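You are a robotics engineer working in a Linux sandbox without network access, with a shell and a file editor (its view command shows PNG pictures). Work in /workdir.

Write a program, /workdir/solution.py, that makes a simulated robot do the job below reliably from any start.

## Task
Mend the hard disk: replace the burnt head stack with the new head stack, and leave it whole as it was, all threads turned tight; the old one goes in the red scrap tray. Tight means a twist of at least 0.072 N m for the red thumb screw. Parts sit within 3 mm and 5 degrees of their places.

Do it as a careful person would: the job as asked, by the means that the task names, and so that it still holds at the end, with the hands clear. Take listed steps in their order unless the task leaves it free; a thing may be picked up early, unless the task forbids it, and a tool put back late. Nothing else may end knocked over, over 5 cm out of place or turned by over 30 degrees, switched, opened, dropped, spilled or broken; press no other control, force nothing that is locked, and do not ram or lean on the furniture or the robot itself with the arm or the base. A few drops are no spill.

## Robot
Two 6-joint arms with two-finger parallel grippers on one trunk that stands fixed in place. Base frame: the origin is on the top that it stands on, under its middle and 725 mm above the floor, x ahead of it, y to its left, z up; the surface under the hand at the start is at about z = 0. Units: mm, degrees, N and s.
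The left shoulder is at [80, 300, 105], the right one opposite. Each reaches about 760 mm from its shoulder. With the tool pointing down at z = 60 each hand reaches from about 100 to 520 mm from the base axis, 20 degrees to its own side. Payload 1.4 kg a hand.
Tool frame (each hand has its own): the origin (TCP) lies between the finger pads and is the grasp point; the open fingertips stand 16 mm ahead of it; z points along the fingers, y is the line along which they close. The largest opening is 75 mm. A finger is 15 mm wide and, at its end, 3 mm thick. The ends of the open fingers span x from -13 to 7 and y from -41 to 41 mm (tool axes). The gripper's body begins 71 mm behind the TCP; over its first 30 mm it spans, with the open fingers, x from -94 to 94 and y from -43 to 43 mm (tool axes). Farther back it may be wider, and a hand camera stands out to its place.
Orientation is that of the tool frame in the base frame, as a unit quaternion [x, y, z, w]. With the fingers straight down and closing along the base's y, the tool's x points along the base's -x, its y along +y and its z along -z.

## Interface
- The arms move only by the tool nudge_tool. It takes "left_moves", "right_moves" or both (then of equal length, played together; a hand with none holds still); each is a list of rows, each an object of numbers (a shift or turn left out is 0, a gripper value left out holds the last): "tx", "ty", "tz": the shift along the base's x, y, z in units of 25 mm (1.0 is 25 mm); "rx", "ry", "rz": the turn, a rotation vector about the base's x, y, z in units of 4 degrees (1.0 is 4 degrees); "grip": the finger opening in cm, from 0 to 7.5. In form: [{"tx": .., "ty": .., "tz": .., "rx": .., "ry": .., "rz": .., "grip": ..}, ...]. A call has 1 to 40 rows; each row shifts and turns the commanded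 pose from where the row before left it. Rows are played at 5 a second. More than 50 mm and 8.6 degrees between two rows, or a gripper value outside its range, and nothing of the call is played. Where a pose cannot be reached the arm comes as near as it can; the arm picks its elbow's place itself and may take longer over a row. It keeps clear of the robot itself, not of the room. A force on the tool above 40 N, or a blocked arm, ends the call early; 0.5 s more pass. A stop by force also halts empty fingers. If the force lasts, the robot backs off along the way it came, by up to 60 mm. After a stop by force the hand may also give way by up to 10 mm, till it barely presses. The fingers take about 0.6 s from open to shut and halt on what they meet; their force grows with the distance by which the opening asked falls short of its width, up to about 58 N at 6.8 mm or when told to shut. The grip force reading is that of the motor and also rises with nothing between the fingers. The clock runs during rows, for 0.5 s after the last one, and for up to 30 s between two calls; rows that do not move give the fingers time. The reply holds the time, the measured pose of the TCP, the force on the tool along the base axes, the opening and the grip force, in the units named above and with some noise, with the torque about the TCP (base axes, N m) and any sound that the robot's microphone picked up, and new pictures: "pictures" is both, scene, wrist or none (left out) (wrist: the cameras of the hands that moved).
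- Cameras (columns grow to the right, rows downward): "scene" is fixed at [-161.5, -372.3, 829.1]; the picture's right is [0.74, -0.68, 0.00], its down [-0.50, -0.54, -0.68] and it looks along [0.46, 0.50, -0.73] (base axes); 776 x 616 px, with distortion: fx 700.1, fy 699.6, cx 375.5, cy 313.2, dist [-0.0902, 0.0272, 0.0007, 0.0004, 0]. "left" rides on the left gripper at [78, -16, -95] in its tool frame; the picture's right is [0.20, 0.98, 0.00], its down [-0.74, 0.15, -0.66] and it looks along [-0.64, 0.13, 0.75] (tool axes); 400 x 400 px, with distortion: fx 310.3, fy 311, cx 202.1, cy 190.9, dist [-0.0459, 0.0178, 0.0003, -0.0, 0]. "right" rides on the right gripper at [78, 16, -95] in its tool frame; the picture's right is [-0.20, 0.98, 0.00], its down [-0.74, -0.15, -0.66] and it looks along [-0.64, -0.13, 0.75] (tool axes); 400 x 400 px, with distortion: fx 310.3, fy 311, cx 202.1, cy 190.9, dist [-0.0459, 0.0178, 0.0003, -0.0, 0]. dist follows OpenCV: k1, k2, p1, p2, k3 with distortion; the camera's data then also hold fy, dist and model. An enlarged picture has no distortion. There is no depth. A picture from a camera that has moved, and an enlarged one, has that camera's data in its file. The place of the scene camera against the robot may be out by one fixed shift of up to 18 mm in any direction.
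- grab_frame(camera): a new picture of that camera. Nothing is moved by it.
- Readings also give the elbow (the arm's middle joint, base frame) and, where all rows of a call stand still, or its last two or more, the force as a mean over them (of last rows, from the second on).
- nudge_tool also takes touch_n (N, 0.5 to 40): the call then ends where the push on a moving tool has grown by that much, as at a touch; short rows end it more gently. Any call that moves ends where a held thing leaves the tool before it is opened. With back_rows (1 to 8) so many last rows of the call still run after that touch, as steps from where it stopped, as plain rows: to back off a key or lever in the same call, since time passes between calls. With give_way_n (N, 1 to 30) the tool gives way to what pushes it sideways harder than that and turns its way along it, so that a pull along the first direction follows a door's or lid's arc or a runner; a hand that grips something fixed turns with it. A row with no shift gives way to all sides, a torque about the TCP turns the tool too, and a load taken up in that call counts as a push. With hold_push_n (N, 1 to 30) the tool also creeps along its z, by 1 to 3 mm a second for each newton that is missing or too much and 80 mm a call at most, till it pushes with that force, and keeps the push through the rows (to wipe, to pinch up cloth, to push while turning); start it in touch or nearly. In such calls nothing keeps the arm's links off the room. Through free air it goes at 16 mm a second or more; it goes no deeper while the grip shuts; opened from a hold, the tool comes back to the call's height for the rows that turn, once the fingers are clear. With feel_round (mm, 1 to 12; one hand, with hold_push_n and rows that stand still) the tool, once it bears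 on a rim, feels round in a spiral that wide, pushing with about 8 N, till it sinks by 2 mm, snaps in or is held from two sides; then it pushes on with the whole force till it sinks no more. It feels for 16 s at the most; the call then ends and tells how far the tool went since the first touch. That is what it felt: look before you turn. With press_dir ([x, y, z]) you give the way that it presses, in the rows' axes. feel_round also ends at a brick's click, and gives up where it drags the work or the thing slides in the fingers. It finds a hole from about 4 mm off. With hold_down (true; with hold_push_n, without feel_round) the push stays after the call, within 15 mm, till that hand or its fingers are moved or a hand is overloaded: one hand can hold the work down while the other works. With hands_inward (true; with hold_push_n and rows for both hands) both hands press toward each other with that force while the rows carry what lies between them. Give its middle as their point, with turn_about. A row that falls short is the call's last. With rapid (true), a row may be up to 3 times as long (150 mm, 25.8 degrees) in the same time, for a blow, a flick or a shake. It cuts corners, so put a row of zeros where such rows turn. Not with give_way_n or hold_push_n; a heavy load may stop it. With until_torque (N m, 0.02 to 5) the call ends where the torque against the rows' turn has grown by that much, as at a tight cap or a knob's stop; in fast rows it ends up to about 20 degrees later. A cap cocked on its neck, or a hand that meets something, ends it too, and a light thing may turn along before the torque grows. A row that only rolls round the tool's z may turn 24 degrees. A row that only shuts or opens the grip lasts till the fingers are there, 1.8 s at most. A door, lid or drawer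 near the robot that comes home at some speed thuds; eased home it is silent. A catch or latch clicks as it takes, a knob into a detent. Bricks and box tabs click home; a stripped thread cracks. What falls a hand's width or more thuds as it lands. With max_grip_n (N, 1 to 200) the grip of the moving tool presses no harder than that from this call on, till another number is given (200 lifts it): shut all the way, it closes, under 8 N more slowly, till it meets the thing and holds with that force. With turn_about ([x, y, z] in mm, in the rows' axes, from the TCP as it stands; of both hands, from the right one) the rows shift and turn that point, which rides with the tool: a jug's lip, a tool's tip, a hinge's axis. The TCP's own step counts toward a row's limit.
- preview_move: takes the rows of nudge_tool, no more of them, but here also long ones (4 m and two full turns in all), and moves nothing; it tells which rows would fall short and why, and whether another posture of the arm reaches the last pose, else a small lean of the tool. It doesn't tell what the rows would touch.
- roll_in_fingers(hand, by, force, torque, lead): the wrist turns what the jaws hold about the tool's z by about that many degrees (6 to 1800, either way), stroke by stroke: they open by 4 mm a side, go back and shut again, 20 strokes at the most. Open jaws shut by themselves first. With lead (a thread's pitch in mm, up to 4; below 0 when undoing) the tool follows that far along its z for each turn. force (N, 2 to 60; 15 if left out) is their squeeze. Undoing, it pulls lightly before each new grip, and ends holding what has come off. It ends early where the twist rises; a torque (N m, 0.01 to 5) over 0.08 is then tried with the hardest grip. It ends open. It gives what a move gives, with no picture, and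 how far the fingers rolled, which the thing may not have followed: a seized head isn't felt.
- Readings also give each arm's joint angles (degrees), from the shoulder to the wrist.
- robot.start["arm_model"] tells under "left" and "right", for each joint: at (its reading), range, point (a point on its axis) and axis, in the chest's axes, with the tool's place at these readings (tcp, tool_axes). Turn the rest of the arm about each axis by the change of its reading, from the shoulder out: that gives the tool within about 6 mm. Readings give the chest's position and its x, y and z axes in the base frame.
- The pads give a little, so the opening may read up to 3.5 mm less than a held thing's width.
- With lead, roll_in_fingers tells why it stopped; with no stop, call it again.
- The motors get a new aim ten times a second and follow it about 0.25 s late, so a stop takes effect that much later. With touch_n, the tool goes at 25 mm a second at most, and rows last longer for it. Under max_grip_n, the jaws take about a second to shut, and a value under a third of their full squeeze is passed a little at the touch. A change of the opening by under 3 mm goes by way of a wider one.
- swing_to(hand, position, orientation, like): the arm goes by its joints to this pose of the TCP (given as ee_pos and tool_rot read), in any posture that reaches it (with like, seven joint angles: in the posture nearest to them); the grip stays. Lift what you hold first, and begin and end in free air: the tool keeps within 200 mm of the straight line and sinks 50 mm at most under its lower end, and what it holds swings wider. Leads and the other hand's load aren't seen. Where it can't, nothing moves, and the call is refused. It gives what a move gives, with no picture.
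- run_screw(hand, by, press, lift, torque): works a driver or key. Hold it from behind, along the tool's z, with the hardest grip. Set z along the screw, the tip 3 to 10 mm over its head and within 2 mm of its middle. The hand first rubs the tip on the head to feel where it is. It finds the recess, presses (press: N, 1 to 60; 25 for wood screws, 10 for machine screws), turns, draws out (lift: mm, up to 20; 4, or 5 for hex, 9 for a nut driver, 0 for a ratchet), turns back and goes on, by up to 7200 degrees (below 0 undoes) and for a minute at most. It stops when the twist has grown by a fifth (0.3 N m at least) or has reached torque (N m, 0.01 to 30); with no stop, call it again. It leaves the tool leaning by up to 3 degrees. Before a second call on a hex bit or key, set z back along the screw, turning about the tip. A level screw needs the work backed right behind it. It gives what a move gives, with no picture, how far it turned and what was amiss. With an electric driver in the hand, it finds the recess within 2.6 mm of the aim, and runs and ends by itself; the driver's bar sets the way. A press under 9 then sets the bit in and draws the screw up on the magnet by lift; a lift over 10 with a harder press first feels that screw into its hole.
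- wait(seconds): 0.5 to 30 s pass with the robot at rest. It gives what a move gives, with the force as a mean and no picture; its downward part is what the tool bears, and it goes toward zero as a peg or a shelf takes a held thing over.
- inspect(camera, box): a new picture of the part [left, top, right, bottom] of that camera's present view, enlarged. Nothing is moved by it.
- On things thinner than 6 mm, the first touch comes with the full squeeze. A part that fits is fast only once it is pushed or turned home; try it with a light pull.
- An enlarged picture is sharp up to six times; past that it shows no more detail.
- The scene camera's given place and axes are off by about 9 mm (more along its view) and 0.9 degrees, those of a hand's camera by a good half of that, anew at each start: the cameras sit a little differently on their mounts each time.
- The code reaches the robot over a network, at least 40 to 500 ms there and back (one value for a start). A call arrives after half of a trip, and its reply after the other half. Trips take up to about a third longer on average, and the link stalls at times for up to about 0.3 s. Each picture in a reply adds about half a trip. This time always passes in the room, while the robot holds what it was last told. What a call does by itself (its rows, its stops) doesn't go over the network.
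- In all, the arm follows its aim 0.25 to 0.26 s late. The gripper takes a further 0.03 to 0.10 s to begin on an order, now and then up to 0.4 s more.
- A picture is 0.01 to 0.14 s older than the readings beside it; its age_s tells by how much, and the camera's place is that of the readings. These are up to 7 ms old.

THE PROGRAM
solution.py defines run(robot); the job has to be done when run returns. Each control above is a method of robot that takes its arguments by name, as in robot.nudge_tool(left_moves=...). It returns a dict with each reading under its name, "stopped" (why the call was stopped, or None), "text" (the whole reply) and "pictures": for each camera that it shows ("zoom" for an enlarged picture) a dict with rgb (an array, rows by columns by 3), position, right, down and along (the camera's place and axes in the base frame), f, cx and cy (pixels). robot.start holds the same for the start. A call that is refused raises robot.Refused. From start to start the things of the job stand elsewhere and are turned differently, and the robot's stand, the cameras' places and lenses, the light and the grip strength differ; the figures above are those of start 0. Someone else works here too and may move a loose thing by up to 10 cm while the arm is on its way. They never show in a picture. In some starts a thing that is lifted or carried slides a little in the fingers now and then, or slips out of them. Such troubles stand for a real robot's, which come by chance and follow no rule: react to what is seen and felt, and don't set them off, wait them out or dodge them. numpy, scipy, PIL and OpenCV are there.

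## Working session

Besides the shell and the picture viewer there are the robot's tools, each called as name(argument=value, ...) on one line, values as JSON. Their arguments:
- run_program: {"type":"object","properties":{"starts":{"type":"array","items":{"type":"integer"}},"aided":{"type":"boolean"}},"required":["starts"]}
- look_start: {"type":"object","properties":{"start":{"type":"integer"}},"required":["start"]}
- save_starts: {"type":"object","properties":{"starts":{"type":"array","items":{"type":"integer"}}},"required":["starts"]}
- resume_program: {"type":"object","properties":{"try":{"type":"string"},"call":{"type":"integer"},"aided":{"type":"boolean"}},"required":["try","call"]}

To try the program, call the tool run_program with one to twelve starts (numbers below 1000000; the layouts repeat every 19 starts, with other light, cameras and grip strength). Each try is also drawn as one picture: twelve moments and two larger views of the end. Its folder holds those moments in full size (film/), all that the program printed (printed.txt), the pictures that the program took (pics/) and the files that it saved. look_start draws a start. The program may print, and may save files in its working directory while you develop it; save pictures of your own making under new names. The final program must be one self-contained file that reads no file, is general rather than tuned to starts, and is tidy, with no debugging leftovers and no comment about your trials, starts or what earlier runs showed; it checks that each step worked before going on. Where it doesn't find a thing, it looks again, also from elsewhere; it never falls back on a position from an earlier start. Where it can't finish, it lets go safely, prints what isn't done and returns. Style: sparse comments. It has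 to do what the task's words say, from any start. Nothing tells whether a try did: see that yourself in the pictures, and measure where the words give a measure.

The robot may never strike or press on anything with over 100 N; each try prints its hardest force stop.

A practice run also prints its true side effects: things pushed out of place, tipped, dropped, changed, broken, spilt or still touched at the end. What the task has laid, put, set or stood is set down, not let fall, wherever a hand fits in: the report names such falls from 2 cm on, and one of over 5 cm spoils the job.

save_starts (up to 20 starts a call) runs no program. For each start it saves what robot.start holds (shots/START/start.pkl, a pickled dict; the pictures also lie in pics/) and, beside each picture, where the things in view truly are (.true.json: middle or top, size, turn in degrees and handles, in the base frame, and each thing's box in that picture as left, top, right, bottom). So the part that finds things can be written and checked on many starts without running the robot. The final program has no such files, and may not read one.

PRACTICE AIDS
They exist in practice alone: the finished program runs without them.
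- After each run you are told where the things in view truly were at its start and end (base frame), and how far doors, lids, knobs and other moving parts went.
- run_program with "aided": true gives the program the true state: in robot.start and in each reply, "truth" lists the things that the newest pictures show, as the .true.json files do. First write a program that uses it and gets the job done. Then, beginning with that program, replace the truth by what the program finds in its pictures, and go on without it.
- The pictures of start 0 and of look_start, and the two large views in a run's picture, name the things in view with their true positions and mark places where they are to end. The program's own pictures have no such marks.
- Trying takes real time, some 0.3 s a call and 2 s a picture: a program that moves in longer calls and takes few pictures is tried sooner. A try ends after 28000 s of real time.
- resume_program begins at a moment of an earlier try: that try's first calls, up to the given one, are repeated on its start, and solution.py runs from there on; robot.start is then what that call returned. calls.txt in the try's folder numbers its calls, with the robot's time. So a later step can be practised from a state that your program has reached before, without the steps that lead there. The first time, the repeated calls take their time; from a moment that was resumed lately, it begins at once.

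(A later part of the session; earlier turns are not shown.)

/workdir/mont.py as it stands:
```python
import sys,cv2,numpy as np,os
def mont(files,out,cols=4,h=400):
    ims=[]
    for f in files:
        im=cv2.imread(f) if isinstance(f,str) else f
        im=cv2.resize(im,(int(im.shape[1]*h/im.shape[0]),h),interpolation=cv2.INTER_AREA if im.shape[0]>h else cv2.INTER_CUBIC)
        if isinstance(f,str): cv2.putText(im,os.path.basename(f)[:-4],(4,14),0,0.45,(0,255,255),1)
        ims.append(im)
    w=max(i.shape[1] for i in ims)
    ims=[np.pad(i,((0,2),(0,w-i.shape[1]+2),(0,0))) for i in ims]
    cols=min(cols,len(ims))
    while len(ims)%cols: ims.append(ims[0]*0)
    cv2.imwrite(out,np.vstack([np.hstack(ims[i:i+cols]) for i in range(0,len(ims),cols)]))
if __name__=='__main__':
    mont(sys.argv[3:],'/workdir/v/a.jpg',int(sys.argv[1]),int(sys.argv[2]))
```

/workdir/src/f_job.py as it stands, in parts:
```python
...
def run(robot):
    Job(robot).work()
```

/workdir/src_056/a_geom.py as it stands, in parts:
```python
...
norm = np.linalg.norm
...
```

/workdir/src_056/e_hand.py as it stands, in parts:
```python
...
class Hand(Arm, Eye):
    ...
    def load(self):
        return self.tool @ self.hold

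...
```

View /workdir/v/m523.jpg

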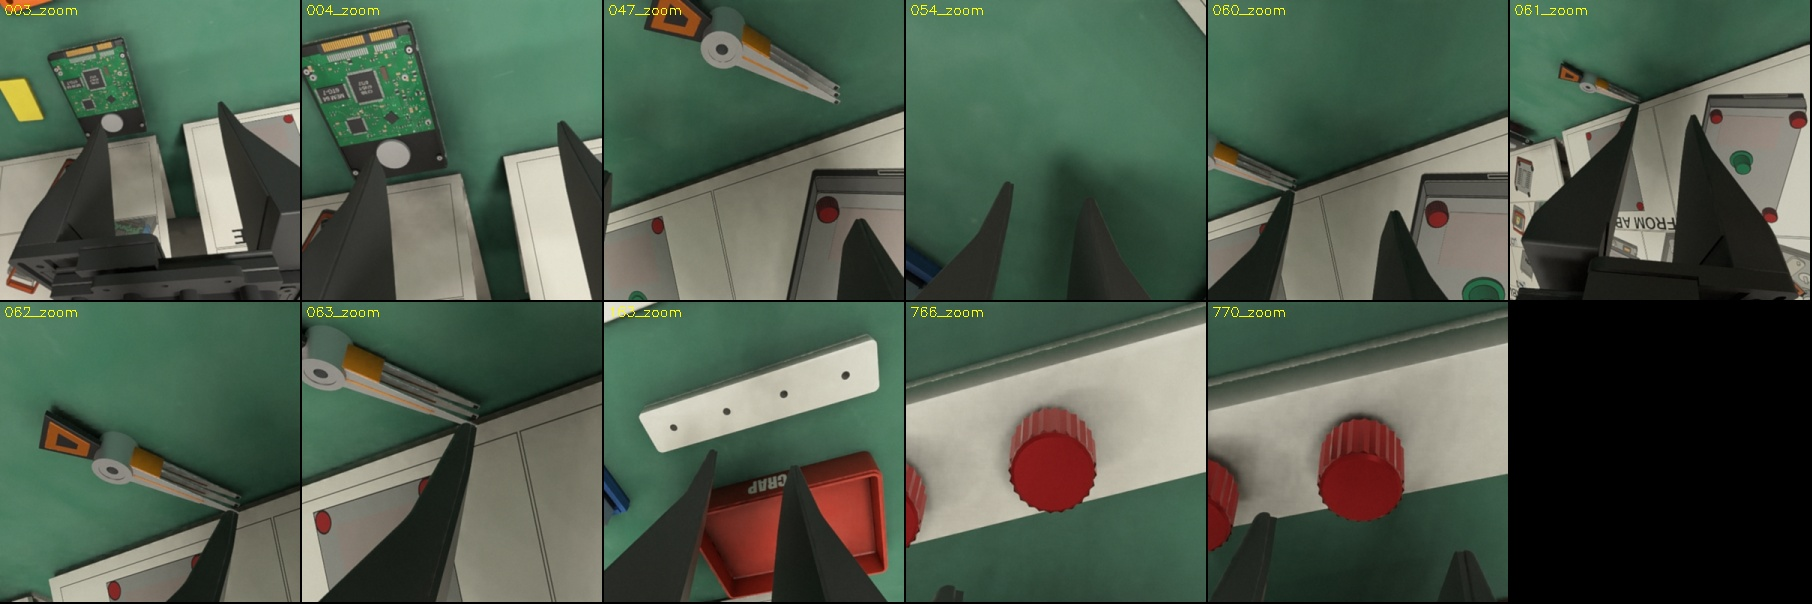

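View /workdir/v/lf57.jpg

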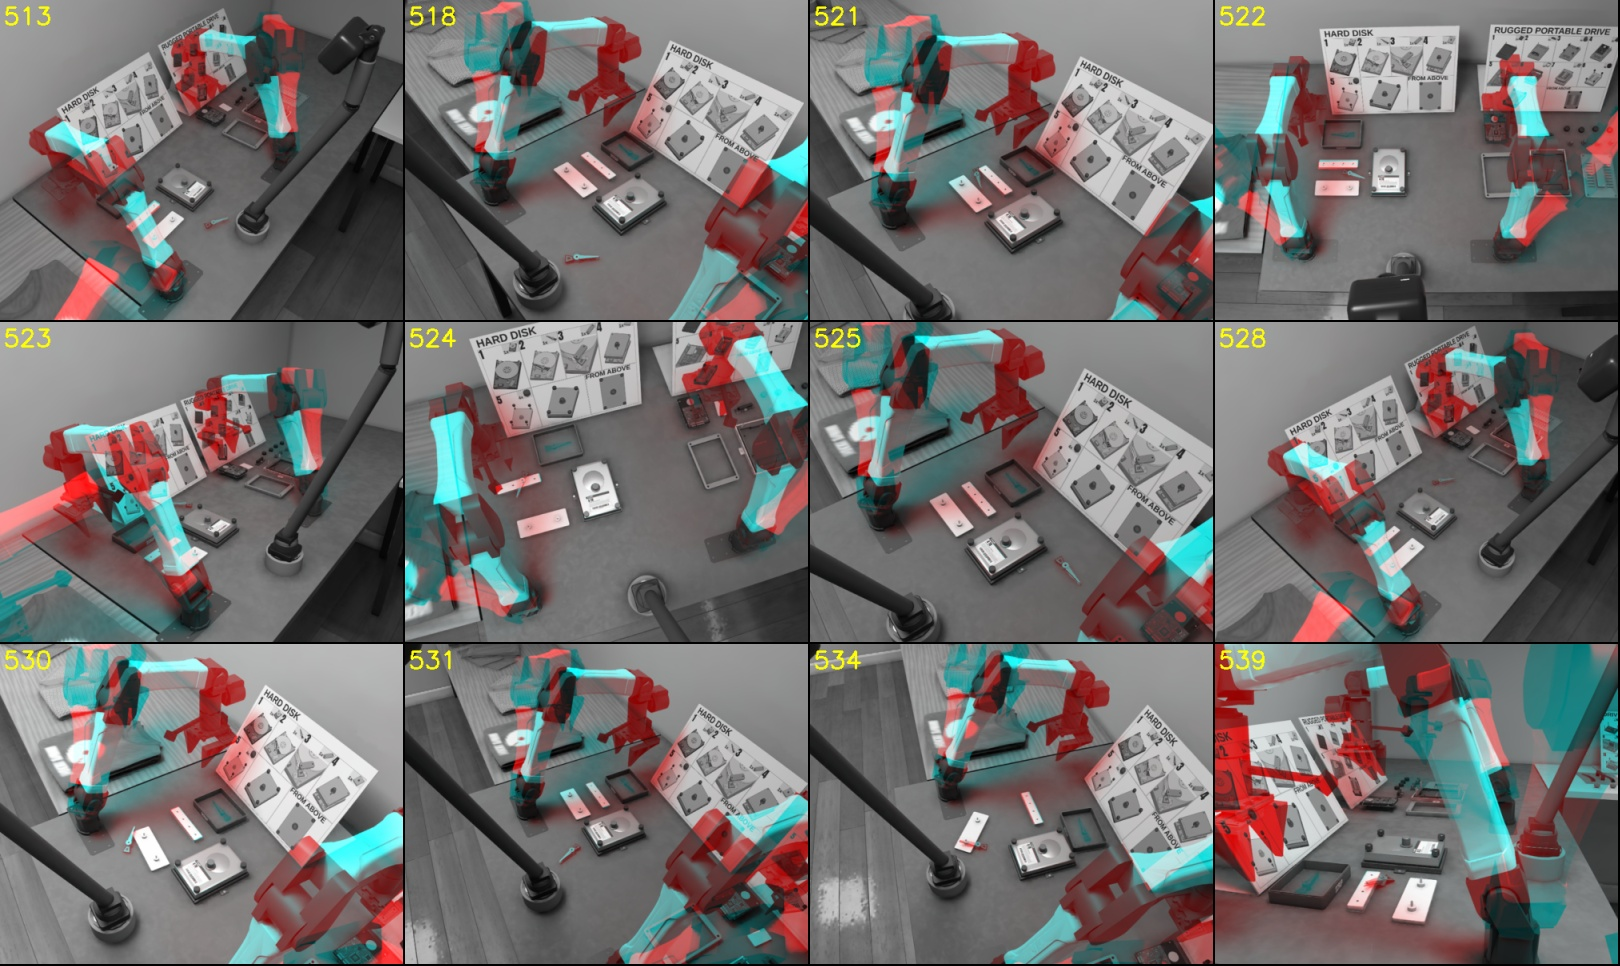

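```bash
cd /workdir && python3 - <<'EOF'
import glob,json,numpy as np,subprocess,re
fs=sorted(glob.glob('/workdir/runs/057_start523/pics/*_zoom.png'),key=lambda f:int(re.findall(r'(\d+)_zoom',f)[0]))
hits=[]
for f in fs:
    d=json.load(open(f[:-4]+'.json'))
    p=np.array(d['position']);a=np.array(d.get('along',d.get('looks_along')))
    v=np.array([395,158,11])-p;v/=np.linalg.norm(v)
    n=int(re.findall(r'(\d+)_zoom',f)[0])
    if p[2]<400 and n>480 and v@a>0:
        x,y=d['f']*(v@d['right'])/(v@a),d['f']*(v@d['down'])/(v@a)
        import cv2
        h,w=cv2.imread(f).shape[:2]
        if 0.1*w<x+d['cx']<0.9*w and 0.1*h<y+d['cy']<0.9*h: hits.append(f)
print([f[-13:-9] for f in hits])
sel=[hits[i] for i in np.linspace(0,len(hits)-1,min(15,len(hits))).astype(int)]
subprocess.run(['python3','mont.py','5','300',*sel])
EOF
cp v/a.jpg v/m523b.jpg
```

```text
['/513', '/514', '/519', '/529', '/530', '/532', '/550', '/551', '/553', '/561', '/721', '/753', '/782', '/786', '/802', '/831', '/865', '/868', '/883', '/911', '/967', '/998']
```

View /workdir/v/m523b.jpg

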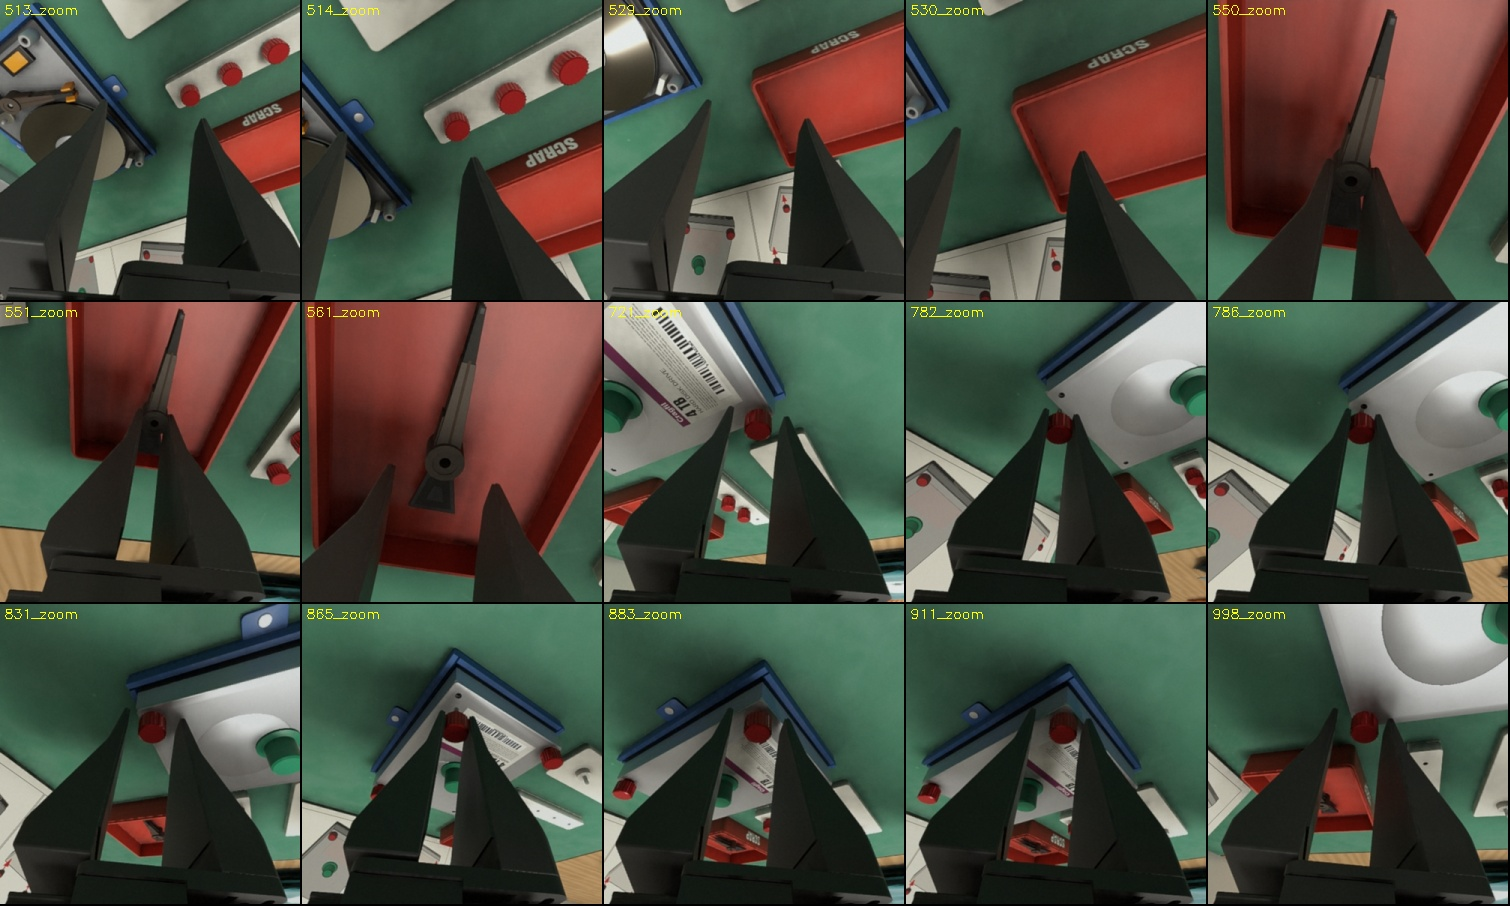

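```bash
cd /workdir && cmp solution.py runs/057_start539/solution.py && echo "identical to last run" && python3 -m py_compile solution.py && wc -l solution.py; grep -cE "# dev|note_fit|note_pic|checkpoint|open\(|pickle|truth|DEV" solution.py; awk 'length>130' solution.py | wc -l; cat runs/057_*/printed.txt | sort | uniq -c
```

```text
identical to last run
1863 solution.py
0
0
     12 The disk is mended.
      1 Trouble in the step 'lay the new head stack ready': the new head stack is not seen where it was.
```

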